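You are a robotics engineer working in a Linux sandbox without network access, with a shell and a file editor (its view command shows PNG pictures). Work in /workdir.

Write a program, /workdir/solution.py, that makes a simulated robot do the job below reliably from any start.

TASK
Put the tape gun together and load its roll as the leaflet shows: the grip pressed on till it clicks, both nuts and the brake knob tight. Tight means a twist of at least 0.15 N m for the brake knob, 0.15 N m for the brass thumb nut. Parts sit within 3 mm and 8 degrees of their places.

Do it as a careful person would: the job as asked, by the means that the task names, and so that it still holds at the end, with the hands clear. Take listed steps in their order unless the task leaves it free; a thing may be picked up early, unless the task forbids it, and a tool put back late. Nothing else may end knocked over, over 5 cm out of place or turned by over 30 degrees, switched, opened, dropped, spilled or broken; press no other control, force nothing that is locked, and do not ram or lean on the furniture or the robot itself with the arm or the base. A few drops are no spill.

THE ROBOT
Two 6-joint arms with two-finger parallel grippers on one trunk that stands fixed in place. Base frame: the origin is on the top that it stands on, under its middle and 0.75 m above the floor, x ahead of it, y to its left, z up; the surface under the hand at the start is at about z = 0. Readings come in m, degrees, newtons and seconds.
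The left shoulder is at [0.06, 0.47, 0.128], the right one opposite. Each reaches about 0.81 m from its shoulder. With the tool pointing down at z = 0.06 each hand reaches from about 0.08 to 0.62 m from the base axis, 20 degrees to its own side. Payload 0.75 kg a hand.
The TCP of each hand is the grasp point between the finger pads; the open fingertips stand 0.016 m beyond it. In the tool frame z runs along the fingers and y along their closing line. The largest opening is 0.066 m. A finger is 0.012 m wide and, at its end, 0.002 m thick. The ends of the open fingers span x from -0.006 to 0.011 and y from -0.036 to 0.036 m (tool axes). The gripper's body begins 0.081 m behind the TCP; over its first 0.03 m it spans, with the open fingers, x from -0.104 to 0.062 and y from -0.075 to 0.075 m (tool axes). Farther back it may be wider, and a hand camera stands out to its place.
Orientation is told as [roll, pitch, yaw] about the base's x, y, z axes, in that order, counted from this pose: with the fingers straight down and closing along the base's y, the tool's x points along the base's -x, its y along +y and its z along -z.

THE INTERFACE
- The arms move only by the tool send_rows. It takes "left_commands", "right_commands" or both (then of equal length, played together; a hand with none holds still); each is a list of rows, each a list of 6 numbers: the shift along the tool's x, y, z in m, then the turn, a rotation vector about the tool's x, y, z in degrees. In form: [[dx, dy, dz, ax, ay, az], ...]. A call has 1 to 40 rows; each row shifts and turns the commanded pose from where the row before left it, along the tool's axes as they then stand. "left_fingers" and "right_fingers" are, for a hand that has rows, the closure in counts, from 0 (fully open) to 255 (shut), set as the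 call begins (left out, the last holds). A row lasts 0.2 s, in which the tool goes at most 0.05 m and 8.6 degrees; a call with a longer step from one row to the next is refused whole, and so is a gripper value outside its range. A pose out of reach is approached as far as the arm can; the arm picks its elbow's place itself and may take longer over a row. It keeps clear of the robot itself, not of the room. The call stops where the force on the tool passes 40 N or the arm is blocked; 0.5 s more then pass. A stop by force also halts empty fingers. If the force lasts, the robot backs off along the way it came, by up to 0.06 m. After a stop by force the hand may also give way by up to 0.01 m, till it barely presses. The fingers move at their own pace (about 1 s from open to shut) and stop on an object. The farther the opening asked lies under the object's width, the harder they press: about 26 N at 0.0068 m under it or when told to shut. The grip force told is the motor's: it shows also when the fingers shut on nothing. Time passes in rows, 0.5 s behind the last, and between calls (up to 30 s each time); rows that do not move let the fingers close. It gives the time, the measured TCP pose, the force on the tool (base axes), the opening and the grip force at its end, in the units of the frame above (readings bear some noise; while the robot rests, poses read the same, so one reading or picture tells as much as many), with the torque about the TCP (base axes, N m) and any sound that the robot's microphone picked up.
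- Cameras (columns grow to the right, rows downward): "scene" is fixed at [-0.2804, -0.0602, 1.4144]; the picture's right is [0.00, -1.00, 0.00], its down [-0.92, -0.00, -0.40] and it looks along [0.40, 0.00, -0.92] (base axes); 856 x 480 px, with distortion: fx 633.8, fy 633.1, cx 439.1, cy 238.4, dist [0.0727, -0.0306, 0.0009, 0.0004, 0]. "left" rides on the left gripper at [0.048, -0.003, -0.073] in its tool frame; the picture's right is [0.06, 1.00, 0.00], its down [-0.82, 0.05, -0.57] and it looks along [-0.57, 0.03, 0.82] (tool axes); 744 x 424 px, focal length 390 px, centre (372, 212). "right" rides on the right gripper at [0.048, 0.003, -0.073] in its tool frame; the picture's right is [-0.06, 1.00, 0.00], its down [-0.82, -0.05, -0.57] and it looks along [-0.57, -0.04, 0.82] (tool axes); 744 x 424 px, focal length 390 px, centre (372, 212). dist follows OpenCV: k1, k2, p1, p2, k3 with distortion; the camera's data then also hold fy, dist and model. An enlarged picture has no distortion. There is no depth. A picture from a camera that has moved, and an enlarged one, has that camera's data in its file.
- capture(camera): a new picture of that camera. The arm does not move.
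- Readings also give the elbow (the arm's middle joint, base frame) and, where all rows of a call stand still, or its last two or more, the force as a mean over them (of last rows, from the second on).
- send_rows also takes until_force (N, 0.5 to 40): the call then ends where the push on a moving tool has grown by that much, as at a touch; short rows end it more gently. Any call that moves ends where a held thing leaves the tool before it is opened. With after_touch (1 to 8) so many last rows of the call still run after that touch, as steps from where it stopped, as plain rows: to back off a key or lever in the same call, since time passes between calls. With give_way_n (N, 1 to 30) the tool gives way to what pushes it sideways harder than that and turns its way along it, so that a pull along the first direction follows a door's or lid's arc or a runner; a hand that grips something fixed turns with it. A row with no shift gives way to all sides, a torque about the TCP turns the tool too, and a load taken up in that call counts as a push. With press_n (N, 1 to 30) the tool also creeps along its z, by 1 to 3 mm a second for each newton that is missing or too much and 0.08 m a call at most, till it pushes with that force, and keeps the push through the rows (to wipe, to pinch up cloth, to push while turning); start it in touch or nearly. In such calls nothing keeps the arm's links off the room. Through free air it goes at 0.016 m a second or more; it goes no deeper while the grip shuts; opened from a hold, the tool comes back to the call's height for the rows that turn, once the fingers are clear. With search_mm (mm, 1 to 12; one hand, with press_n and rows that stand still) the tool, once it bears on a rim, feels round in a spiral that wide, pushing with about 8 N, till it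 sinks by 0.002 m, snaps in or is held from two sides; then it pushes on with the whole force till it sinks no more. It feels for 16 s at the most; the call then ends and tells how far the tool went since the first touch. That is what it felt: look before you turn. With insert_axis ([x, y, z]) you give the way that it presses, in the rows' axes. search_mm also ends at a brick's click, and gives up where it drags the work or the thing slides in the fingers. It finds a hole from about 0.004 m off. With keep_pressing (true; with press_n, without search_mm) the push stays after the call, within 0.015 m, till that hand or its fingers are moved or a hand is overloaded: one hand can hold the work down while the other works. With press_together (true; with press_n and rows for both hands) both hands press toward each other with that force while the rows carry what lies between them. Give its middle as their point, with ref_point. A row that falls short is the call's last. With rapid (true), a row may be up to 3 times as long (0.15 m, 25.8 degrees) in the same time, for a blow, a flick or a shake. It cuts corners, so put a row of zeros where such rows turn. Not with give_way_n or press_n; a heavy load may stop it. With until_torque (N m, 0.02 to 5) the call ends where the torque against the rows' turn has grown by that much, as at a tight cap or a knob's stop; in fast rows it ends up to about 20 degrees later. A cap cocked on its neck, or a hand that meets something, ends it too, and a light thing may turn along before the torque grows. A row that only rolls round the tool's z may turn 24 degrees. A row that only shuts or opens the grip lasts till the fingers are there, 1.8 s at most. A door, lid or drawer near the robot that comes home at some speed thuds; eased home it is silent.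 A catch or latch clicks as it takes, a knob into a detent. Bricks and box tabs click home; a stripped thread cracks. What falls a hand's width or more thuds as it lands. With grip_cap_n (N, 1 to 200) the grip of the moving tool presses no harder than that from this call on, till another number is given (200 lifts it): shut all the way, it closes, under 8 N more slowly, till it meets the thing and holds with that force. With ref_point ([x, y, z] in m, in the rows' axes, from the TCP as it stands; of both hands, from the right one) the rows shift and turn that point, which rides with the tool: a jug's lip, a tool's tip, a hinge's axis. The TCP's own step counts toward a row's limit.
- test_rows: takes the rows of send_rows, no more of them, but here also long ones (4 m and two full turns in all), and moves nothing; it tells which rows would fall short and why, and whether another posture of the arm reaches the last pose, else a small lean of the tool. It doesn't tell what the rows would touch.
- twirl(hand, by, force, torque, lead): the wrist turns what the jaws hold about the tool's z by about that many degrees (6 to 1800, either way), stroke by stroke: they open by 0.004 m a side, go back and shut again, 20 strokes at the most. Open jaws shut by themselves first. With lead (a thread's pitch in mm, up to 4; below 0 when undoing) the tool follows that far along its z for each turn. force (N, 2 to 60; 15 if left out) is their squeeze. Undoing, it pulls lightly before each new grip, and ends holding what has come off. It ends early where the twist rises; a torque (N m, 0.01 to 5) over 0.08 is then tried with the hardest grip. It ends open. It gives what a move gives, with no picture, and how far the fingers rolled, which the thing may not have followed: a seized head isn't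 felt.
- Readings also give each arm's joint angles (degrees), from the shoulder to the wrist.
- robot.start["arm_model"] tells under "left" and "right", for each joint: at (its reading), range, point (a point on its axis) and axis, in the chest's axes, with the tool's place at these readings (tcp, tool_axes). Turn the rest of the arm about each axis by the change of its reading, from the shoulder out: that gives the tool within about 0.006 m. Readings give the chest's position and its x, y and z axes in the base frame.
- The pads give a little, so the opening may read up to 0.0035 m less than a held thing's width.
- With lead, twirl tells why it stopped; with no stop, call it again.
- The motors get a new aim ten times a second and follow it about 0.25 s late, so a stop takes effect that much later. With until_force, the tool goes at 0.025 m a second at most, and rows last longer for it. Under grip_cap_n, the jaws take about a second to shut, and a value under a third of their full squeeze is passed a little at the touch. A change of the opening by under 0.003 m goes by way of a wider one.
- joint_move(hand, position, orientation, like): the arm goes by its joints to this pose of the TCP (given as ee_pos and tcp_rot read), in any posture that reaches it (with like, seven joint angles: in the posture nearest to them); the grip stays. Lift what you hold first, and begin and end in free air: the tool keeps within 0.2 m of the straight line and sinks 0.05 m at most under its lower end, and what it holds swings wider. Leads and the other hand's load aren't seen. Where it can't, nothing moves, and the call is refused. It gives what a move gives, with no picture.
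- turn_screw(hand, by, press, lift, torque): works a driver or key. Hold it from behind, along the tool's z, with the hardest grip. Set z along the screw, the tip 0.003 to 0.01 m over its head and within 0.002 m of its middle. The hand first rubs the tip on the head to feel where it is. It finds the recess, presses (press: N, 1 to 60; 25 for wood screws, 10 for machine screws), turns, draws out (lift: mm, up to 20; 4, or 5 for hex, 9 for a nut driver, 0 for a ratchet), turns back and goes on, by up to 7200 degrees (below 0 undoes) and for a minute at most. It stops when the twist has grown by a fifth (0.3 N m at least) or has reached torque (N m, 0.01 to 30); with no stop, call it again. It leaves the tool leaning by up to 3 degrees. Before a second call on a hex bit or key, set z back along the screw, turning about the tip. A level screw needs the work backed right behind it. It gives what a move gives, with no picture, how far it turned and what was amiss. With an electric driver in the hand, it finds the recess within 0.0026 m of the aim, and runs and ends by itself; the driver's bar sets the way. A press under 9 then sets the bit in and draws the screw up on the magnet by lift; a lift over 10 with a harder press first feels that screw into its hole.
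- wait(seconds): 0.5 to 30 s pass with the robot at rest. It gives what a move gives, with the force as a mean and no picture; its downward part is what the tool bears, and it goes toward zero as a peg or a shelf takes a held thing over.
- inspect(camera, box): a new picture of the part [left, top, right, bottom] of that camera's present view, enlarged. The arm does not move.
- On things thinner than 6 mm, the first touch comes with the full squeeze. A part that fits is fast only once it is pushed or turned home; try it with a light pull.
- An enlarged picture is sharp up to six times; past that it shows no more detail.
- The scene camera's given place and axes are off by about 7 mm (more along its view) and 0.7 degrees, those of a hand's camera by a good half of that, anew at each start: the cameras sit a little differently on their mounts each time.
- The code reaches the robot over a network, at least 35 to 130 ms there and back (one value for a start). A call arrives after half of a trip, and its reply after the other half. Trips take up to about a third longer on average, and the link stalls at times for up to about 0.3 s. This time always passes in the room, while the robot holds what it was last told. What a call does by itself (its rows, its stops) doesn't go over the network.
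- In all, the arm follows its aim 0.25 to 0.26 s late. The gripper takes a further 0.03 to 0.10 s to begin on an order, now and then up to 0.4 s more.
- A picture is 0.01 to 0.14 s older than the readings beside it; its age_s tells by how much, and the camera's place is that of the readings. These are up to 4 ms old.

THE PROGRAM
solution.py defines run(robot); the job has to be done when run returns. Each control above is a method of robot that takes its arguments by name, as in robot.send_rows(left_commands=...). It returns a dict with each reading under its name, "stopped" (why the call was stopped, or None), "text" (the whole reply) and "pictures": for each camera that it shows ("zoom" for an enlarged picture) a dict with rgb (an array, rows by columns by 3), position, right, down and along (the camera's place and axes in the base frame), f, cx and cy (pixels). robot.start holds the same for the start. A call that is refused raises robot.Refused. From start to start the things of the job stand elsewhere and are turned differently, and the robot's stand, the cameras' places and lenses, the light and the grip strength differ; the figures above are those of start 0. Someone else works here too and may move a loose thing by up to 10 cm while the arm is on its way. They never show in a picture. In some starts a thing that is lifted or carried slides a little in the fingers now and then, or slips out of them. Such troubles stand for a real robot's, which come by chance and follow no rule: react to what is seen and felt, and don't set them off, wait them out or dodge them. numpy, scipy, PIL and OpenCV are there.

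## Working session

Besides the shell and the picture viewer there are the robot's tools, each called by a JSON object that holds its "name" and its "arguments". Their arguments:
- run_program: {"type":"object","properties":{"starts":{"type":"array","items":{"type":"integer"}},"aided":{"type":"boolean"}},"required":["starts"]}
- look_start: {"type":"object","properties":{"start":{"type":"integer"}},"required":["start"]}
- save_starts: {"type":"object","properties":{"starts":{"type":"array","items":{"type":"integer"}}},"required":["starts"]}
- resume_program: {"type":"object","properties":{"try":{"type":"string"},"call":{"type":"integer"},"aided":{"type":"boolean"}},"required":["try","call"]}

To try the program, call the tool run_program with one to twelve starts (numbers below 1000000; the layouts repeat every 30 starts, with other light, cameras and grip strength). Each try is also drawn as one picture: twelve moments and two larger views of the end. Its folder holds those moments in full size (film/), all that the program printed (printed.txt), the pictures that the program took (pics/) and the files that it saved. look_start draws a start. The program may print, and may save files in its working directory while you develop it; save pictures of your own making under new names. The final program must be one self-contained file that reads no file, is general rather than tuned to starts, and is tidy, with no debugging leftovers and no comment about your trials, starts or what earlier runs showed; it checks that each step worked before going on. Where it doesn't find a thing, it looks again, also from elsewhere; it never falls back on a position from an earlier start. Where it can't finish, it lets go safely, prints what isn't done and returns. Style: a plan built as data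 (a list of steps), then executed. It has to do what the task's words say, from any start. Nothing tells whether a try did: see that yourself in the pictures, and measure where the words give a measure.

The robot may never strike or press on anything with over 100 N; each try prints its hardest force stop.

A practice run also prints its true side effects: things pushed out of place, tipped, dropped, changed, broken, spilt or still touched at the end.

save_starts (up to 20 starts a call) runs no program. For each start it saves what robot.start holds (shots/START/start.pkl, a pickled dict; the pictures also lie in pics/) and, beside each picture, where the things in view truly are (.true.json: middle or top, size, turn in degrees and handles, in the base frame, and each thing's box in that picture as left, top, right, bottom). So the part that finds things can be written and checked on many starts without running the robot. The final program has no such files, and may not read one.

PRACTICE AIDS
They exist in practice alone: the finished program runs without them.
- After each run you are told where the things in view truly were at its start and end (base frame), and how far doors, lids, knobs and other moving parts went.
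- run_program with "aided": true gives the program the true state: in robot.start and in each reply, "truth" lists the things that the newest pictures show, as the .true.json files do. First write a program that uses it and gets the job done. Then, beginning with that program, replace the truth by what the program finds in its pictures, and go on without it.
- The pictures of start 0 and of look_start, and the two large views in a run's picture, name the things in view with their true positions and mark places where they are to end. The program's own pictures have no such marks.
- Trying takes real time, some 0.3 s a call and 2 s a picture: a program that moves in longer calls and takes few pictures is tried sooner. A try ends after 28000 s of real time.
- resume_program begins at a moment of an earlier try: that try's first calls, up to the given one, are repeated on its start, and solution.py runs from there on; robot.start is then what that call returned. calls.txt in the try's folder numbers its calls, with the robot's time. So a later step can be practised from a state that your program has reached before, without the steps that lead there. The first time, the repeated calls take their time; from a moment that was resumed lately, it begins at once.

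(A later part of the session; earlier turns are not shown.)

```bash
cd /workdir; cat dev/src/b_shapes.py
```

```text
# ----------------------------------------------------------------- shapes

# How the colour steps at an outline, inside less outside; ANY takes every step.
ANY = (0, 0, 0)
BLUE = (-0.7, -0.1, 0.7)
RED = (0.4, -0.9, 0.15)
GREEN = (-0.4, 0.8, -0.4)
PALE = (0.2, 0.5, 0.85)
DARK = (-0.58, -0.58, -0.58)
BLACK = (-0.7, -0.7, -0.1)
STEEL = (-0.7, 0, 0.7)     # coils are full of edges: of these, the outermost one counts
DAYLIGHT = (-0.1, 0.1)
BRASS = (0.25, -1.0)


def circle(radius, x=0.0, y=0.0, corners=48):
    angles = np.arange(corners) * 2 * np.pi / corners
    return np.c_[x + radius * np.cos(angles), y + radius * np.sin(angles)]


def hull(*outlines):
    points = np.vstack(outlines)
    return points[ConvexHull(points).vertices]


def rectangle(x0, y0, x1, y1, rounding=0.0):
    if not rounding:
        return np.array([[x0, y0], [x1, y0], [x1, y1], [x0, y1]], float)
    return hull(*[circle(rounding, x, y, 16)
                  for x, y in rectangle(x0 + rounding, y0 + rounding, x1 - rounding, y1 - rounding)])


def planes_round(points):
    """The faces of the convex body round these points, as rows of normal and offset."""
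    return np.unique(ConvexHull(points).equations.round(6), axis=0)


def edge_rows(points, tangents, tint, weight, rough=0.0):
    """Edge samples: place, direction (with the inside on its left), colour step, weight and roughness."""
    rows = np.empty((len(points), 11))
    rows[:, :3], rows[:, 3:6], rows[:, 6:9], rows[:, 9], rows[:, 10] = points, tangents, tint, weight, rough
    return rows


def walk_round(corners, step):
    """Evenly spaced points on a closed outline, and its direction at each."""
    sides = np.roll(corners, -1, 0) - corners
    lengths = np.linalg.norm(sides, axis=1)
    ends = np.cumsum(lengths)
    count = max(12, round(ends[-1] / step))
    along = (np.arange(count) + 0.5) * ends[-1] / count
    side = np.searchsorted(ends, along)
    tangents = sides[side] / lengths[side, None]
    return corners[side] + sides[side] - tangents * (ends[side] - along)[:, None], tangents


class Rim:
    """A level outline that shows from everywhere above, as that of a bore."""
    planes = None

    def __init__(self, outline, z, tint=DARK, step=1.5, weight=1.0, rough=0.0):
        self.corners, self.top, self.tint, self.weight = outline * MM, z * MM, tint, weight
        self.step, self.rough = step * MM, rough * MM
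        self.xy, tangents = walk_round(self.corners, self.step)
        self.normals = tangents[:, ::-1] * (1, -1)

    def level_edge(self, chosen, z, tint, weight, outward=0.0):
        normals = self.normals[chosen]
        points = np.c_[self.xy[chosen] + normals * np.reshape(outward, (-1, 1)), np.broadcast_to(z, len(normals))]
        return edge_rows(points, np.c_[-normals[:, 1], normals[:, 0], np.zeros(len(normals))], tint, weight, self.rough)

    def edges(self, eye):
        return self.level_edge(slice(None), self.top, self.tint, self.weight)


class Prism(Rim):
    """An upright body whose edges may be rounded (soft). The weights tell how far its near
    top edge (crease), near bottom edge (foot), far top edge and flanks are trusted."""

    def __init__(self, outline, bottom, top, tint=ANY, step=3.0, soft=0.0, crease=0.0, foot=1.0, far=1.0,
                 flank=1.0, rough=0.0):
        super().__init__(outline, top, tint, step, rough=rough)
        sides = np.roll(self.corners, -1, 0) - self.corners
        self.side_normals = sides[:, ::-1] * (1, -1) / np.linalg.norm(sides, axis=1, keepdims=True)
        self.bottom, self.soft = bottom * MM, soft * MM
        self.crease, self.foot, self.far, self.flank = crease, foot, far, flank
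        every = 3 if len(self.corners) >= 48 else 1
        wide, narrow = self.corners[::every], (self.corners - self.soft * self.side_normals)[::every]
        layers = (narrow, self.bottom), (wide, self.bottom + self.soft), (wide, self.top - self.soft), (narrow, self.top)
        self.planes = planes_round(np.vstack([np.c_[ring, np.full(len(ring), z)] for ring, z in layers]))

    def points(self):
        return np.vstack([np.c_[self.xy, np.full(len(self.xy), z)] for z in (self.bottom, self.top)])

    def edges(self, eye):
        ahead = ((eye[:2] - self.xy) * self.normals).sum(1) + self.soft
        near = ahead > 0
        rows = [self.level_edge(near, self.top, ANY, self.crease)]
        for chosen, z, weight in (~near, self.top - self.soft, self.far), (near, self.bottom + self.soft, self.foot):
            slope = np.arctan2(-ahead[chosen], eye[2] - z)
            rows.append(self.level_edge(chosen, z + self.soft * np.sin(slope), self.tint, weight,
                                        self.soft * (np.cos(slope) - 1)))
        facing = ((eye[:2] - self.corners) * self.side_normals).sum(1) > 0
        heights = np.arange(self.bottom + self.soft + self.step, self.top - self.soft - self.step / 2, self.step)
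        for corner in np.flatnonzero(facing != np.roll(facing, 1)):
            points = np.c_[np.tile(self.corners[corner], (len(heights), 1)), heights]
            rows.append(edge_rows(points, (0, 0, -1 if facing[corner] else 1), self.tint, self.flank, self.rough))
        return np.vstack(rows)


class Barrel:
    """A cylinder that lies along x with its axis at height z. Only its outline is trusted."""

    def __init__(self, radius, x0, x1, z, tint=ANY, step=2.0, rough=0.0):
        self.corners = np.vstack([np.c_[np.full(24, x), circle(radius, 0, z, 24)] for x in (x0, x1)]) * MM
        self.planes, self.tint, self.step, self.rough = planes_round(self.corners), tint, step * MM, rough * MM

    def points(self):
        return self.corners

    def edges(self, eye):
        rays = self.corners - eye
        ahead = rays.mean(0)
        right = np.cross(ahead, (1, 0, 0))
        picture = rays @ np.c_[right, np.cross(right, ahead)] / (rays @ ahead)[:, None]
        outline = self.corners[ConvexHull(picture).vertices]
        return edge_rows(*walk_round(outline, self.step), self.tint, 1, self.rough)


class Finger:
    """One finger (side +1 or -1) in the tool's frame, with the block it grows from."""

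    def __init__(self, side, opening):
        def place(points):
            return (np.array(points, float) * MM + (0, opening / 2, 0)) * (1, side, 1)

        near, far, outer = (8.4, 0, 16), (-1.65, 0, 16), (8.4, 1.65, 16)
        far_root, outer_root = (-22.9, 5.85, -44), (20.3, 28.2, -44)
        self.planes = planes_round(place([near, far, outer, (-1.65, 1.65, 16), far_root, outer_root,
                                          (20.3, 5.85, -44), (-22.9, 28.2, -44)]))
        self.root = planes_round(place([(x, y, z) for x in (-23, 23) for y in (5, 50) for z in (-68, -40)]))
        rows = []
        for a, b, shares in ((outer_root, outer, np.linspace(0.35, 0.96, 16)), (near, far, np.linspace(0.2, 0.8, 8)),
                             (far, far_root, np.linspace(0.04, 0.9, 16))):
            a, b = place([a, b])
            rows.append(edge_rows(a + np.outer(shares, b - a), side * (b - a) / np.linalg.norm(b - a), BLACK, 1))
        self.rows = np.vstack(rows)


@dataclass
class Paint:
    """The colour on a ring round a shape's origin: log red and log blue over green, and log brightness."""
    radius: float
    z: float
    hue: tuple
    brightness: float

    def matches(self, colours):
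        logs = np.log(colours + 3)
        hue = np.stack([logs[..., 0] - logs[..., 1], logs[..., 2] - logs[..., 1]], -1) - DAYLIGHT
        wanted = np.array(self.hue)
        strength = np.clip(hue @ wanted / (wanted @ wanted + 1e-9), 0.25, 1.5)
        return ((np.linalg.norm(hue - strength[..., None] * wanted, axis=-1) < 0.17 + 0.15 * np.linalg.norm(wanted))
                & (np.abs(logs.mean(-1) - np.log(80) - self.brightness) < 0.75))


class Shape:
    """The period is the turn, in degrees, after which it looks the same; 0 for a round one."""

    def __init__(self, paint, *pieces, period=0):
        self.paint, self.pieces, self.period = paint, pieces, period * DEG
        bodies = [piece for piece in pieces if piece.planes is not None]
        self.solids = [piece.planes for piece in bodies]
        self.points = np.vstack([piece.points() for piece in bodies])
        self.radius, self.height = np.hypot(*self.points.T[:2]).max(), self.points[:, 2].max()

    def edges(self, eye):
        rows = np.vstack([piece.edges(eye) for piece in self.pieces])
        return rows[rows[:, 9] > 0]


def blocked(solids, eye, points, wider, higher):
    """Which points lie behind one of the solids, these made wider and higher by so much."""
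    hidden = np.zeros(len(points), bool)
    for planes in solids:
        level = np.abs(planes[:, 2]) > 0.99
        offsets = planes[:, 3] - np.where(level, higher, wider)
        at_point, at_eye = points @ planes[:, :3].T + offsets, planes[:, :3] @ eye + offsets
        share = at_point / np.where(at_point == at_eye, 1e-12, at_point - at_eye)
        enter = np.where(at_point > 0, np.where(at_eye < 0, share, 2), 0).max(1)
        leave = np.where((at_point <= 0) & (at_eye > 0), share, 1).min(1)
        hidden |= enter < leave
    return hidden


def arm_of_bar(x, y):
    """Half of the side bar, without the edges that lie inside the other half."""
    piece = Prism(hull(circle(12), circle(12, x, y)), 0, 6, BLUE, step=2.5)
    along = piece.xy @ (x, y) / np.hypot(x, y) > 3.5 * MM
    piece.xy, piece.normals, piece.flank = piece.xy[along], piece.normals[along], 0
    return piece


# The frame has its origin under the axle and its x along the handle.
CORNER_POST, MIDDLE_POST, INNER_POST, SHORT_POST = (-5, -128), (40, -110), (75, -72), (-5, -98)
PLATE_TOP, SHOULDER_TOP, STUD_TOP, PIN_TOP, AXLE_TOP, HANDLE_TOP, PEG_TOP = 3.8, 57, 74.5, 64.8, 96, 16, 24.5
PLATE = hull(circle(33.8), circle(13.9, *CORNER_POST), circle(20, *MIDDLE_POST), circle(13.9, *INNER_POST),
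             [(105.2, -12), (83, 24.7), (105, 20)])
BAR_ENDS = [np.subtract(post, MIDDLE_POST) for post in (CORNER_POST, INNER_POST)]
KNOB_ANGLES = np.arange(72) * 5 * DEG
KNOB_OUTLINE = circle(1, corners=72) * (16.75 - 1.2 * np.cos(6 * KNOB_ANGLES))[:, None]


def post(place, radius, bottom, top):
    return Prism(circle(radius, *place), bottom, top, step=4, foot=0, far=0, flank=0.7)


SHAPES = {
    "frame": Shape(
        Paint(20, PLATE_TOP, (-0.7, 0.55), -0.4),
        Prism(PLATE, 0.8, PLATE_TOP, BLUE, step=4, flank=0),
        Prism(rectangle(83.5, -11.9, 187.7, 21.9, 4), 0, HANDLE_TOP, BLACK, step=4, soft=4, foot=0, flank=0),
        post((0, 0), 3.9, PLATE_TOP, AXLE_TOP - 2), post(SHORT_POST, 4.9, PLATE_TOP, 31),
        *[post(place, 4.95, PLATE_TOP, SHOULDER_TOP) for place in (CORNER_POST, MIDDLE_POST, INNER_POST)],
        *[post(place, 2.9, SHOULDER_TOP - 1, STUD_TOP - 1) for place in (CORNER_POST, INNER_POST)],
        *[Prism(circle(3, x, 5), HANDLE_TOP, PEG_TOP - 3, step=1.5, foot=0, far=0) for x in (103, 168)], period=360),
    "grip": Shape(
        Paint(8, 16, (1.1, 0.05), -0.4),
        Prism(rectangle(-52.6, -17, 52.6, 17, 4.5), 0, 16, RED, soft=4.5, flank=0.5), period=180),
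    "guide roller": Shape(
        Paint(7.3, 52, (0, 0), 0.35),
        Prism(circle(9.1), 0, 52, step=2, soft=0.4, crease=0.3, foot=0.5), Rim(circle(5.5), 51.7)),
    "press roller": Shape(
        Paint(11, 52, (-0.07, 0.11), -1.05),
        Prism(circle(16), 0, 52, DARK, step=2.5, crease=0.3, foot=0.5), Rim(circle(5.5), 52)),
    "wiper": Shape(
        Paint(5, 52, (0.2, -1.05), -0.1),
        Prism(rectangle(-8.3, -24.8, 8.3, 24.8), 0, 52.2, step=2.5, soft=0.3, crease=0.2, foot=0.7),
        Prism(rectangle(-29.7, -21.8, -8, -19.5), 2.5, 49.8, foot=0.5, far=0.5, flank=0.5),
        Rim(circle(5.5, 0, -15), 52), Rim(circle(5.5, 0, 15), 52), period=360),
    "side bar": Shape(
        Paint(7.5, 6, (-0.95, 0.58), -0.7),
        *[arm_of_bar(*end) for end in BAR_ENDS],
        *[Rim(circle(3.5, *end), 6, ANY, weight=0.7) for end in [(0, 0)] + BAR_ENDS], period=360),
    "nut": Shape(
        Paint(8, 12.5, BRASS, -0.55),
        Prism(circle(12), 4.9, 12.3, step=2, crease=1, foot=0.5, rough=0.25),
        Prism(circle(7), 0, 4.9, foot=0, far=0, flank=0), Rim(circle(3.2), 13, ANY, step=1)),
    "washer": Shape(
        Paint(12, 4, (-0.8, -0.35), -0.4),
        Prism(circle(20), 0, 4, GREEN, step=2.5, flank=0), Rim(circle(4.3), 4, ANY, weight=0.5)),
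    "hub": Shape(
        Paint(7.7, 53, (0.7, -0.65), -0.1),
        Prism(circle(45), 0, 3, RED, step=4, flank=0),
        Prism(circle(11), 3, 53, step=2, crease=0.7, foot=0, flank=0), Rim(circle(4.3), 53)),
    "roll": Shape(
        Paint(48, 48, (0.4, -0.57), -0.35),
        Prism(circle(55), 0, 48, step=5, crease=0.5, foot=0.5), Rim(circle(41), 48, PALE, step=4),
        Rim(circle(38), 48, ANY, step=4, weight=0.5)),
    "disc": Shape(
        Paint(28, 3, (0, 0), 0.3),
        Prism(circle(43), 0, 3, PALE, step=4, flank=0),
        Prism(circle(12), 3, 10, step=2.5, foot=0, far=0.5, flank=0), Rim(circle(4.3), 10)),
    "spring": Shape(
        Paint(5.8, 11.5, (0, 0), 0.15),
        Prism(circle(6.7), 0.2, 11.8, STEEL, step=1, soft=1.1, flank=0.5, rough=0.2)),
    "knob": Shape(
        Paint(10, 16, (-0.08, 0.11), -1.0),
        Prism(KNOB_OUTLINE, 4.4, 15.6, BLACK, step=2, foot=0.5, flank=0),
        Prism(circle(8), 0, 4.4, foot=0, far=0, flank=0), Rim(circle(4.3), 16, step=1), period=60),
    # Parts that have fallen over; on its side, a part has its top toward x.
    "nut upside down": Shape(
        Paint(5, 13, BRASS, -0.55),
        Prism(circle(12), 0.7, 8.1, step=2, crease=1, foot=0.5, rough=0.25),
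        Prism(circle(7), 8.1, 13, step=2, crease=1, foot=0, far=0.5, flank=0), Rim(circle(3.2), 13, ANY, step=1)),
    "nut on its side": Shape(
        Paint(2.5, 23, BRASS, -0.3),
        Barrel(12, -3.7, 3.7, 12, rough=0.25), Barrel(7, -8.6, -3.7, 12, step=1.2), period=360),
    "spring on its side": Shape(
        Paint(4, 12, (0, 0), 0.15), Barrel(6.7, -5.8, 5.8, 6.7, STEEL, step=1, rough=0.3), period=180),
    "guide roller on its side": Shape(Paint(4, 17, (0, 0), 0.35), Barrel(9.1, -26, 26, 9.1), period=180),
    "press roller on its side": Shape(
        Paint(8, 30, (-0.07, 0.11), -1.05), Barrel(16, -26, 26, 16, DARK, step=2.5), period=180),
}
FALLS = (" upside down", " on its side")


def kind_of(name):
    return re.sub("first |second ", "", name)


def shape_of(name):
    return SHAPES[kind_of(name)]


def part_of(name):
    return re.sub("|".join(FALLS), "", name)


def guises(name):
    """The names of a part as it stands, and as it may lie after a fall."""
    return [name] + [name + fall for fall in FALLS if kind_of(name + fall) in SHAPES]
```

```bash
cd /workdir; cat dev/src/c_world.py
```

```text
# ------------------------------------------------------------------ sight

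BENCH_END = 0.48       # beyond this stand the leaflet, with its drawings of the parts, and boxes
BOARD_TOP = 0.008      # the parts are laid out on grey boards; the bench is yellow


class View:
    """A picture of a hand's camera with the readings that go with it."""

    def __init__(self, hand, picture, opening):
        self.hand, self.opening = hand, opening
        self.image = picture["rgb"].astype(np.float32)
        self.image *= 80 / max(np.percentile(self.image[::4, ::4].mean(2), 75), 10)
        self.focus, self.centre = picture["f"], np.array([picture["cx"], picture["cy"]])
        u, _, v = np.linalg.svd(np.c_[picture["right"], picture["down"], picture["along"]])
        self.read_camera = pose(u @ v, picture["position"])
        self.fingers = [Finger(side, opening) for side in (-1, 1)]
        self.slopes = {}

    def pixels(self, points):
        return points[..., :2] / np.maximum(points[..., 2:], 1e-3) * self.focus + self.centre

    def holds(self, pixels, border=4):
        height, width = self.image.shape[:2]
        u, v = pixels[..., 0], pixels[..., 1]
        return (u > border) & (u < width - border) & (v > border) & (v < height - border)

    def project(self, relative, rows):
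        """Edge samples in the camera's axes, their pixels and their outward normals in the picture."""
        points = moved(relative, rows[:, :3])
        pixels = self.pixels(points)
        along = self.pixels(points + 0.1 * MM * rows[:, 3:6] @ relative[:3, :3].T) - pixels
        along /= np.linalg.norm(along, axis=1, keepdims=True) + 1e-12
        return points, pixels, np.c_[-along[:, 1], along[:, 0]]

    def colours(self, pixels, image=None):
        return cv2.remap(self.image if image is None else image, (pixels - 0.5).astype(np.float32), None,
                         cv2.INTER_LINEAR, borderMode=cv2.BORDER_REPLICATE)

    def painted(self, back, paint, spots):
        """At which of these spots a shape with this paint may stand."""
        ring = np.c_[circle(paint.radius, corners=6), np.full(6, paint.z)] * MM
        pixels = self.pixels(moved(back, spots[:, None] + ring))
        matching = [(paint.matches(self.colours(some)) & self.holds(some)).sum(1) >= 3
                    for some in np.array_split(pixels, len(pixels) // 20000 + 1) if len(some)]
        return np.concatenate(matching + [np.zeros(0, bool)])

    def support(self, relative, rows, shifts, blur):
        """How well the edges agree with the picture at each of these shifts in the camera's axes."""
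        if blur not in self.slopes:
            soft = cv2.GaussianBlur(self.image, None, blur)
            self.slopes[blur] = [cv2.Sobel(soft, cv2.CV_32F, 1 - k, k) * blur / 3 for k in (0, 1)]
        points, _, normals = self.project(relative, rows)
        pixels = self.pixels(points.astype(np.float32) + shifts[:, None].astype(np.float32))
        sideways, downward = (self.colours(pixels, slope) for slope in self.slopes[blur])
        inward = -sideways * normals[:, :1] - downward * normals[:, 1:]
        along = np.square(sideways * normals[:, 1:] - downward * normals[:, :1]).sum(2)
        tinted, across = (inward * rows[:, 6:9]).sum(2), np.square(inward).sum(2)
        signed = np.where(rows[:, 6:9].any(1), np.clip(tinted * np.abs(tinted) * 2, -across, across), across)
        evidence = (signed - along) / (across + along + 30) * self.holds(pixels)
        return evidence @ rows[:, 9] / (rows[:, 9].sum() + 5)

    def find_edges(self, pixels, normals, tints, reach):
        """How far along each normal the likeliest edge lies; nan where there is none."""
        if not len(pixels):
            return np.zeros(0)
        coils = (tints == STEEL).all()
        reach = max(reach, 5) if coils else reach
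        steps = np.arange(-reach - 2, reach + 2.01, 0.5)
        profile = 0
        for aside in (-1.2, 0, 1.2):
            grid = pixels[:, None] + aside * normals[:, None, ::-1] * (-1, 1) + steps[:, None] * normals[:, None]
            profile = profile + self.colours(grid) / 3
        change = (profile[:, :-4] + profile[:, 1:-3] - profile[:, 3:-1] - profile[:, 4:]) / 3
        strength = np.where(tints.any(1)[:, None] & ~coils, np.einsum("nsc,nc->ns", change, tints),
                            np.linalg.norm(change, axis=2))
        before, here, after, steps = strength[:, :-2], strength[:, 1:-1], strength[:, 2:], steps[3:-3]
        peaks = (here >= before) & (here > after) & (here > (9 if coils else 3))
        score = peaks * (np.exp(steps) if coils else np.sqrt(np.abs(here)) * np.exp(-0.5 * (steps / (0.8 * reach)) ** 2))
        best = np.arange(len(pixels)), score.argmax(1)
        finer = 0.25 * (before - after)[best] / np.minimum((before - 2 * here + after)[best], -1e-6)
        return np.where(score[best] > 0, steps[best[1]] + finer, np.nan)


@dataclass
class Fit:
    """The filter's state after a picture, and for each thing how many edges are in sight and how many agree."""
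    mean: np.ndarray
    spread: np.ndarray
    visible: dict
    agreeing: dict

    def shows(self, name, share):
        return self.agreeing[name] >= max(share * self.visible[name], 15)

    def share(self):
        return sum(self.agreeing.values()) / max(sum(self.visible.values()), 1)

    def merit(self):
        return self.share() * sum(self.agreeing.values())


def sigmas(across, up, tilt, turn):
    """Standard deviations of a pose, from mm and degrees."""
    return np.array([across * MM, across * MM, up * MM, tilt * DEG, tilt * DEG, turn * DEG])


def resting(name):
    """How little is known of a thing that has just been spotted. The frame lies on the bench; the
    spring is too small to tell its distance by, so it is taken to stand on what lies round it."""
    if name == "frame":
        return sigmas(30, 0.05, 0.03, 5)
    return sigmas(8, 0.8 if part_of(name) == "spring" else 6, 0.5, 8 if shape_of(name).period else 0.01)


class World:
    """Where things are, and how the arms and cameras differ from their readings."""

    def __init__(self):
        self.mean, self.spread = np.zeros(0), np.zeros((0, 0))
        self.slots, self.things, self.read_tool, self.given_mount = {}, {}, {}, {}

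    def unknown(self, name, deviations):
        """Starts these entries of the state afresh."""
        if name not in self.slots:
            self.slots[name] = np.arange(len(deviations)) + len(self.mean)
            self.mean = np.pad(self.mean, (0, len(deviations)))
            self.spread = np.pad(self.spread, (0, len(deviations)))
        slot = self.slots[name]
        self.mean[slot] = self.spread[slot, :] = self.spread[:, slot] = 0
        self.loosen(name, deviations)

    def loosen(self, name, deviations):
        self.spread[self.slots[name], self.slots[name]] += np.square(deviations)

    def add_arm(self, hand, read_tool, view):
        self.read_tool[hand] = read_tool
        self.given_mount[hand] = inverse(read_tool) @ view.read_camera
        self.unknown((hand, "joints"), np.array([1.5, 1.5, 1.5, 3.5, 3, 3, 1.5]) * DEG)
        self.unknown((hand, "mount"), sigmas(4, 6, 0.5, 0.5))
        self.unknown((hand, "shake"), sigmas(0.15, 0.2, 0.04, 0.04))

    def put(self, name, parent, base, deviations):
        """A thing is now at 'base' in its parent: a hand, another thing or, with None, the room."""
        self.things[name] = parent, base
        self.unknown(name, deviations)

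    def parent(self, name):
        return self.things[name][0]

    def joint_errors(self, hand, q, mean):
        errors = mean[self.slots[hand, "joints"]]
        return errors[:6] + np.array([0, errors[6] * np.sin(q[1]), 0, 0, 0, 0])

    def tool(self, hand, mean=None):
        mean = self.mean if mean is None else mean
        q = joints_for(hand, self.read_tool[hand])
        true = forward(hand, q + self.joint_errors(hand, q, mean))
        return true @ inverse(forward(hand, q)) @ self.read_tool[hand] @ motion(mean[self.slots[hand, "shake"]])

    def reading_for(self, hand, tool):
        """What the readings say when the tool truly has this pose."""
        q = joints_for(hand, tool)
        return forward(hand, q - self.joint_errors(hand, q, self.mean))

    def mount(self, hand, mean):
        return self.given_mount[hand] @ motion(mean[self.slots[hand, "mount"]])

    def camera(self, hand, mean=None):
        mean = self.mean if mean is None else mean
        return self.tool(hand, mean) @ self.mount(hand, mean)

    def local(self, name, mean=None):
        return self.things[name][1] @ motion((self.mean if mean is None else mean)[self.slots[name]])

    def place(self, name, mean=None):
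        if name is None:
            return np.eye(4)
        if name in HANDS:
            return self.tool(name, mean)
        return self.place(self.parent(name), mean) @ self.local(name, mean)

    def attend(self, view):
        """Takes over the arm's readings from a picture."""
        self.read_tool[view.hand] = view.read_camera @ inverse(self.given_mount[view.hand])
        self.unknown((view.hand, "shake"), sigmas(0.15, 0.2, 0.04, 0.04))
        self.loosen((view.hand, "joints"), np.full(7, 0.01 * DEG))

    def behind_fingers(self, view, points, mean):
        """Which points, in the camera's axes, the fingers hide."""
        mount = self.mount(view.hand, mean)
        solids = [planes for finger in view.fingers for planes in (finger.planes, finger.root)]
        return blocked(solids, mount[:3, 3], moved(mount, points), 0.8 * MM, 0.8 * MM)

    def visible_edges(self, view, name, mean):
        camera = self.camera(view.hand, mean)
        relative = inverse(camera) @ self.place(name, mean)
        if name in HANDS:
            rows = np.vstack([finger.rows for finger in view.fingers])
            return rows[view.holds(view.project(relative, rows)[1])]
        rows = shape_of(name).edges(inverse(relative)[:3, 3])
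        points = moved(relative, rows[:, :3])
        seen = view.holds(view.pixels(points)) & ~self.behind_fingers(view, points, mean)
        for other in self.things:
            back = inverse(self.place(other, mean)) @ camera
            wider, higher = (-0.5 * MM, -0.3 * MM) if other == name else (1.0 * MM, -0.4 * MM)
            seen[seen] = ~blocked(shape_of(other).solids, back[:3, 3], moved(back, points[seen]), wider, higher)
        return rows[seen]

    def sensitivities(self, hand, names, mean):
        """How each thing moves before the camera (shift, turn) with each entry of the state."""
        def relatives(state):
            back = inverse(self.camera(hand, state))
            return [back @ self.place(name, state) for name in names]

        blocks = {(hand, "joints"), (hand, "mount"), (hand, "shake")}
        for name in names:
            while name in self.things:
                blocks.add(name)
                name = self.parent(name)
        undo = [inverse(matrix) for matrix in relatives(mean)]
        result = np.zeros((len(names), 6, len(mean)))
        for entry in np.concatenate([self.slots[block] for block in blocks]):
            state = mean.copy()
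            state[entry] += 1e-5
            for k, matrix in enumerate(relatives(state)):
                step = matrix @ undo[k]
                result[k, :, entry] = np.r_[step[:3, 3], step[2, 1], step[0, 2], step[1, 0]] / 1e-5
        return result

    def fit(self, view, names, reach=6, start=None):
        """Moves the state till the outlines of these things (a hand's name: its fingers) lie on the edges."""
        root = np.linalg.cholesky(self.spread + 1e-14 * np.eye(len(self.mean)))
        mean = self.mean.copy() if start is None else start.copy()
        for reach in [*np.geomspace(reach, 2.5, round(2 * np.log(reach))), 2.5]:
            targets, slopes = [], self.sensitivities(view.hand, names, mean) @ root
            back = inverse(self.camera(view.hand, mean))
            for name in names:
                rows = self.visible_edges(view, name, mean)
                _, pixels, normals = view.project(back @ self.place(name, mean), rows)
                found = view.find_edges(pixels, normals, rows[:, 6:9], max(reach, 3.5 * rows[:, 10].any()))
                targets.append((rows, normals, (pixels * normals).sum(1) + found))
            for _ in range(3):
                white = np.linalg.solve(root, mean - self.mean)
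                matrix, pull, misses = np.eye(len(mean)), white.copy(), []
                back = inverse(self.camera(view.hand, mean))
                for name, slope, (rows, normals, goal) in zip(names, slopes, targets):
                    points = moved(back @ self.place(name, mean), rows[:, :3])
                    miss = np.nan_to_num((view.pixels(points) * normals).sum(1) - goal, nan=1e3)
                    slack = rows[:, 10] * view.focus / points[:, 2]
                    misses.append(np.abs(miss) - slack)
                    push = np.c_[normals, -(normals * points[:, :2]).sum(1) / points[:, 2]] * view.focus / points[:, 2:]
                    push = np.c_[push, np.cross(points, push)]
                    weight = rows[:, 9] * np.isfinite(goal) / (1 + (miss / np.hypot(max(0.7, reach / 4), slack)) ** 2)
                    matrix += slope.T @ (push.T @ (push * weight[:, None])) @ slope
                    pull += slope.T @ (push.T @ (weight * miss))
                mean = mean - root @ np.linalg.solve(matrix, pull)
        visible = {name: rows[:, 9].sum() for name, (rows, _, _) in zip(names, targets)}
        agreeing = {name: rows[miss < 1.2, 9].sum() for name, miss, (rows, _, _) in zip(names, misses, targets)}
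        return Fit(mean, root @ np.linalg.solve(matrix, root.T), visible, agreeing)

    def accept(self, view, fit, share):
        """Takes in those things of a fit that show, and returns their names."""
        while True:
            shown = [name for name in fit.visible if fit.shows(name, share)]
            if len(shown) == len(fit.visible):
                self.mean, self.spread = fit.mean, fit.spread
            if len(shown) in (0, len(fit.visible)):
                return shown
            fit = self.fit(view, shown, 3, fit.mean)

    def track(self, view, names, reach=6, share=0.5):
        """Looks for these things where they are expected."""
        return self.accept(view, self.fit(view, names, reach), share)

    def follow(self, view, names, slide):
        """Tracks these things; if they agree badly, the first may have slid by about these deviations."""
        fit = self.fit(view, names, 8)
        if fit.share() < 0.8 and sum(fit.visible.values()) >= 15:
            self.loosen(names[0], slide)
            steps = np.eye(len(self.mean))[self.slots[names[0]]] * slide[:, None]
            starts = [self.mean] + [self.mean + sign * step for step in steps if step.any() for sign in (1, -1, -2)]
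            other = max((self.fit(view, names, 10, start) for start in starts), key=Fit.merit)
            fit = other if other.merit() > 1.2 * fit.merit() and other.share() > 0.7 else fit
        return self.accept(view, fit, 0.5) if fit.share() > 0.55 else []

    def find(self, view, names, anchor, span, turn):
        """Seeks the first of these things, by the look of one that is fixed to it, within span and turn."""
        link = inverse(self.place(anchor)) @ self.place(names[0])
        fits = [self.fit(view, names, 10, self.state_with(names[0], levelled(place @ link)))
                for place in self.candidates(view, anchor, levelled(self.place(anchor)), span, turn)]
        fits = [fit for fit in fits if fit.share() > 0.6 and fit.shows(anchor, 0.6)]
        return self.accept(view, max(fits, key=Fit.merit), 0.5) if fits else []

    def discover(self, view, names, around, span, turn=np.pi):
        """Looks afresh, near a place, for a loose thing with one of these names. Returns the one that fits best."""
        best = 0, None, self
        for name in names:
            known = [around] if name in self.things and span < 0.05 else []
            for place in self.candidates(view, name, around, span, turn) + known:
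                trial = copy.deepcopy(self)
                trial.things = {other: entry for other, entry in trial.things.items() if other not in names}
                base = at_height(place, self.ground(view, place)) if part_of(name) == "spring" else place
                trial.put(name, None, base, resting(name))
                fit = trial.fit(view, [name], 8, trial.state_with(name, place))
                trial.mean, trial.spread = fit.mean, fit.spread
                if fit.shows(name, 0.7) and fit.share() > best[0] + 0.02 and not trial.taken(view, name):
                    best = fit.share(), name, trial
        vars(self).update(vars(best[2]))
        return best[1]

    def ground(self, view, place):
        """The height of what a small thing stands on, told by the colour round it."""
        points = moved(inverse(self.camera(view.hand)) @ place, np.c_[circle(12 * MM, corners=24), np.zeros(24)])
        red, _, blue = np.median(view.colours(view.pixels(points)[None])[0], axis=0)
        return 0.0 if blue < 0.5 * red else BOARD_TOP

    def taken(self, view, name):
        """Whether a part's top is seen just where that of another is known to be."""
        back = inverse(self.camera(view.hand))
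        tops = {other: (back @ self.place(other) @ shift(z=shape_of(other).height))[:3, 3] for other in self.things}
        ray = tops.pop(name)
        return any(np.linalg.norm(np.cross(ray, top)) < 8 * MM * np.linalg.norm(ray)
                   for other, top in tops.items() if other != "frame")

    def state_with(self, name, place):
        """The state in which this thing has that place in the room."""
        parent, base = self.things[name]
        change = inverse(self.place(parent) @ base) @ place
        state = self.mean.copy()
        state[self.slots[name]] = np.r_[change[:3, 3], rotation_vector(change)]
        return state

    def candidates(self, view, name, around, span, turn, most=4):
        """The places that best match the picture, within span and turn of an upright place."""
        shape = shape_of(name)
        grain = np.clip(shape.radius / 12, 1 * MM, 4 * MM)
        back = inverse(self.camera(view.hand))
        blur = max(0.7, round(0.7 * grain * view.focus / np.linalg.norm((back @ around)[:3, 3]), 1))
        line = np.arange(-span, span + grain / 2, grain)
        spots = around[:3, 3] + np.stack(np.meshgrid(line, line, [0]), -1).reshape(-1, 3)
        spots = spots[spots[:, 0] < BENCH_END]
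        spots = spots[view.painted(back, shape.paint, spots)]
        reach = min(turn, shape.period / 2)
        turns = np.linspace(-reach, reach, 2 * int(np.ceil(reach * shape.radius / (2.2 * grain))) + 1)
        tiles = np.round((spots[:, :2] - around[:2, 3]) / 0.05) @ (1, 100)
        found = []
        for tile in np.unique(tiles):
            some = spots[tiles == tile]
            for angle in turns + heading(around):
                guess = upright(some.mean(0), angle)
                rows = shape.edges(inverse(back @ guess)[:3, 3])
                rows = rows[::len(rows) // 90 + 1]
                rows = rows[~blocked(shape.solids, inverse(back @ guess)[:3, 3], rows[:, :3], -0.5 * MM, -0.3 * MM)]
                scores = view.support(back @ guess, rows, (some - guess[:3, 3]) @ back[:3, :3].T, blur)
                found.append((scores.max(), upright(some[scores.argmax()], angle)))
        best = []
        for score, place in sorted(found, key=lambda entry: -entry[0]):
            if score > 0.12 and all(np.linalg.norm((place - other)[:2]) > 0.4 or distance(place, other) > 3 * grain
                                    for other in best) and len(best) < most:
                best.append(place)
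        return best
```

```bash
cd /workdir; cat dev/src/d_arm.py
```

```text
# ----------------------------------------------------------------- motion

SAG = 0.024            # how far under its aim the tool may stay on the way up
STILL = [0.0] * 6
GIVE = np.array([0, 4, 2.5, 0, 0, 0]) * 1e-3           # how the joints yield to a light push, in radians for a N m
SHAKE = np.array([0.25, 0, -0.5, 0.6, 0.7, 0]) * DEG   # joint swings that just overcome the friction


class Arm:
    """Moves one soft arm. Goals are true poses of the tool; 'aim' is what the motors are told."""

    def __init__(self, robot, world, hand, arms, sounds):
        self.robot, self.world, self.hand, self.arms, self.sounds = robot, world, hand, arms, sounds
        self.take(robot.start)
        self.lose_aim()
        world.add_arm(hand, self.read, View(hand, robot.start["pictures"][hand], self.opening))

    def take(self, reply):
        rotation = Rotation.from_euler("xyz", reply[f"{self.hand}_tcp_rot"], degrees=True).as_matrix()
        self.read = self.world.read_tool[self.hand] = pose(rotation, reply[f"{self.hand}_ee_pos"]) @ DOWN
        self.opening, self.reply = reply[f"{self.hand}_gripper_width"], reply

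    def listen(self, reply):
        for line in reply.get("text", "").splitlines():
            if line.startswith("heard"):
                self.sounds += re.findall(r"\w+", line)
        return reply

    def lose_aim(self):
        self.aim, self.aim_known, self.unpressed = self.read, False, None

    def tool(self):
        return self.world.tool(self.hand)

    def view(self):
        picture = self.listen(self.robot.capture(camera=self.hand))["pictures"][self.hand]
        self.last_view = View(self.hand, picture, self.opening)
        self.world.attend(self.last_view)
        return self.last_view

    def send(self, rows, opening=None, **options):
        """Plays rows and returns why they were stopped, if so; a stop leaves both arms aiming at where they are."""
        if opening is not None:
            options[f"{self.hand}_fingers"] = int(np.clip(round(255 * (1 - opening / FULL_OPENING)), 0, 255))
        reply = self.listen(self.robot.send_rows(**{f"{self.hand}_commands": rows}, **options))
        for arm in self.arms.values() if reply["stopped"] else [self]:
            arm.take(reply)
            if reply["stopped"] or "press_n" in options:
                arm.lose_aim()
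        return reply["stopped"]

    def play(self, aims, stride=0.04, rest=1, opening=None):
        """Leads the aim through these poses."""
        rows = []
        for aim in aims:
            step = inverse(self.aim) @ aim
            count = int(max(np.linalg.norm(step[:3, 3]) / stride, np.linalg.norm(rotation_vector(step)) / (8 * DEG))) + 1
            start = self.aim
            for share in np.arange(1, count + 1) / count:
                following = between(start, aim, share)
                step, self.aim = inverse(self.aim) @ following, following
                rows.append(np.r_[step[:3, 3], rotation_vector(step) / DEG].tolist())
        rows += [STILL] * rest
        for first in range(0, len(rows), 40):
            if self.send(rows[first:first + 40], opening):
                raise Trouble(f"the {self.hand} arm was stopped: {self.reply['stopped']}")

    def set_fingers(self, opening):
        self.send([STILL], opening)

    def reachable(self, aim):
        """The pose, lowered as far as the arm needs to get there."""
        for drop in np.arange(0, 0.1, 0.003):
            if within_reach(self.hand, shift(z=-drop) @ aim, elbow=22):
                return shift(z=-drop) @ aim
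        raise Trouble(f"a place is out of the {self.hand} arm's reach")

    def travel(self, goal, floor, opening=None):
        """Goes up to the floor's height if under it, across, and down to the goal."""
        if self.tool()[2, 3] < floor - 4 * MM and distance(self.tool(), goal) > 5 * MM:
            self.lift(floor - self.tool()[2, 3], stride=0.03)
        start, end = self.aim, self.reachable(self.world.reading_for(self.hand, goal))
        first, last = joints_for(self.hand, start), joints_for(self.hand, end)
        count = int(max(distance(start, end) / 0.035, np.abs(last - first).max() / (7 * DEG))) + 1
        way = []
        for share in np.linspace(0, 1, count + 1):
            aim = pose(forward(self.hand, first + share * (last - first))[:3, :3], between(start, end, share)[:3, 3])
            way.append(self.reachable(at_height(aim, max(aim[2, 3], floor + SAG))))
        self.play(way + [end], stride=0.045, rest=2, opening=opening)
        if not self.aim_known:
            angles = Rotation.from_matrix((end @ DOWN)[:3, :3]).as_euler("xyz", degrees=True)
            self.take(self.robot.joint_move(hand=self.hand, position=end[:3, 3].tolist(), orientation=angles.tolist(),
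                                            like=self.reply[f"{self.hand}_joint angles"]))
            self.aim_known = True

    def miss(self, goal):
        """The shift and the turn, in the room's axes, that the tool lacks."""
        wanted = self.world.reading_for(self.hand, goal)
        return wanted[:3, 3] - self.read[:3, 3], rotation_vector(wanted @ inverse(self.read))

    def steered(self, goal, rise, gain=0.8):
        """The aim, raised by so much and corrected for what the tool lacks sideways and in its turn."""
        offset, turn = self.miss(goal)
        wanted = self.world.reading_for(self.hand, goal)
        aside = self.aim[:2, 3] + gain * offset[:2] - wanted[:2, 3]
        aside *= min(1, 9 * MM / (np.linalg.norm(aside) + 1e-9))
        spin = rotation_vector(motion([0, 0, 0, *gain * turn * (np.abs(turn) > 0.3 * DEG)]) @ self.aim @ inverse(wanted))
        spin *= min(1, 4 * DEG / (np.linalg.norm(spin) + 1e-9))
        rotation = (motion([0, 0, 0, *spin]) @ wanted)[:3, :3]
        return self.reachable(pose(rotation, [*wanted[:2, 3] + aside, self.aim[2, 3] + rise]))

    def approach(self, goal, stride=0.02):
        """A short straight move that allows for how the tool has been trailing its aim."""
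        self.play([self.steered(goal, self.miss(goal)[0][2], gain=1)], stride)

    def settle(self, goal, across=0.6 * MM, up=1.5 * MM, tries=8):
        """Creeps onto the goal."""
        for attempt in range(tries):
            offset, turn = self.miss(goal)
            if np.linalg.norm(offset[:2]) < across and abs(offset[2]) < up and np.linalg.norm(turn) < 0.8 * DEG:
                return
            if offset[2] < -up and self.bearing():
                return
            stuck = attempt > 0 and abs(offset[2]) > up
            aim = self.steered(goal, 0.6 * offset[2] + stuck * np.sign(offset[2]) * 1.5 * MM)
            self.shake(aim) if attempt else self.play([aim])

    def shake(self, aim):
        """Ends on this aim after a fading shake, which frees the joints from their friction."""
        joints = joints_for(self.hand, aim)
        self.play([forward(self.hand, joints + swing * SHAKE) for swing in (1, -1, 0.75, -0.75, 0.5, -0.5, 0.25)] + [aim])

    def push(self):
        """How far the aim lies under the tool; each mm beyond the first few presses with about 0.4 N."""
        return self.read[2, 3] - self.aim[2, 3]

    def support(self):
        """The force with which something holds the tool up."""
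        return self.reply[f"{self.hand}_ft_force"][2]

    def bearing(self):
        return self.support() > 6 or self.push() > 14 * MM

    def sink(self, goal, enough, step):
        """Goes down the goal's vertical till it is only so high above it or is held up; returns that height."""
        while True:
            height = -self.miss(goal)[0][2]
            if height <= enough or self.bearing():
                return height
            self.play([self.steered(goal, -min(step, max(height - enough, 2 * MM)), gain=0.7)], stride=6 * MM)

    def bear_down(self, force):
        """Presses so hard on what the fingertips touch: straight down, so that it is not pushed aside."""
        joints = joints_for(self.hand, self.aim)
        heights = [(forward(self.hand, joints + step) @ shift(z=TIP_Z))[2, 3] for step in 1e-4 * np.eye(7, 6)]
        levers = (np.array(heights[:6]) - heights[6]) / 1e-4
        self.unpressed = self.aim
        for _ in range(2):
            joints = joints - max(0, force - self.support()) * levers * GIVE
            self.play([forward(self.hand, joints)], stride=5 * MM)

    def ease_off(self):
        """Takes back that push, if any, and reads the arm at rest."""
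        if self.unpressed is not None:
            self.play([self.unpressed], stride=5 * MM)
            self.unpressed = None
        self.send([STILL] * 2)

    def wrist(self):
        return joints_for(self.hand, self.aim)[5]

    def roll(self, angle, stride=23 * DEG, **options):
        """Turns the tool about its own axis, clockwise from above, and returns how far it got."""
        count, before, aim = int(abs(angle) / stride) + 1, joints_for(self.hand, self.read)[5], self.aim
        stopped = self.send([[0, 0, 0, 0, 0, angle / count / DEG]] * count + [STILL] * 2, **options)
        if not stopped:
            self.aim = aim @ about_z(angle)
            return angle
        if "torque" not in stopped:
            raise Trouble(f"the {self.hand} arm was stopped: {stopped}")
        angle = joints_for(self.hand, self.read)[5] - before
        self.play([aim @ about_z(angle)])
        return angle

    def twist(self):
        """The torque that resists a clockwise turn."""
        return self.reply[f"{self.hand}_wrist_torque"][2]

    def lift(self, height, stride=0.012):
        """Goes straight up by at least so much."""
        top = self.read[2, 3] + height
        for _ in range(3):
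            self.play([self.reachable(at_height(self.aim, max(top + SAG, self.aim[2, 3] + top - self.read[2, 3])))],
                      stride)
            if self.read[2, 3] > top - 2 * MM:
                return
```

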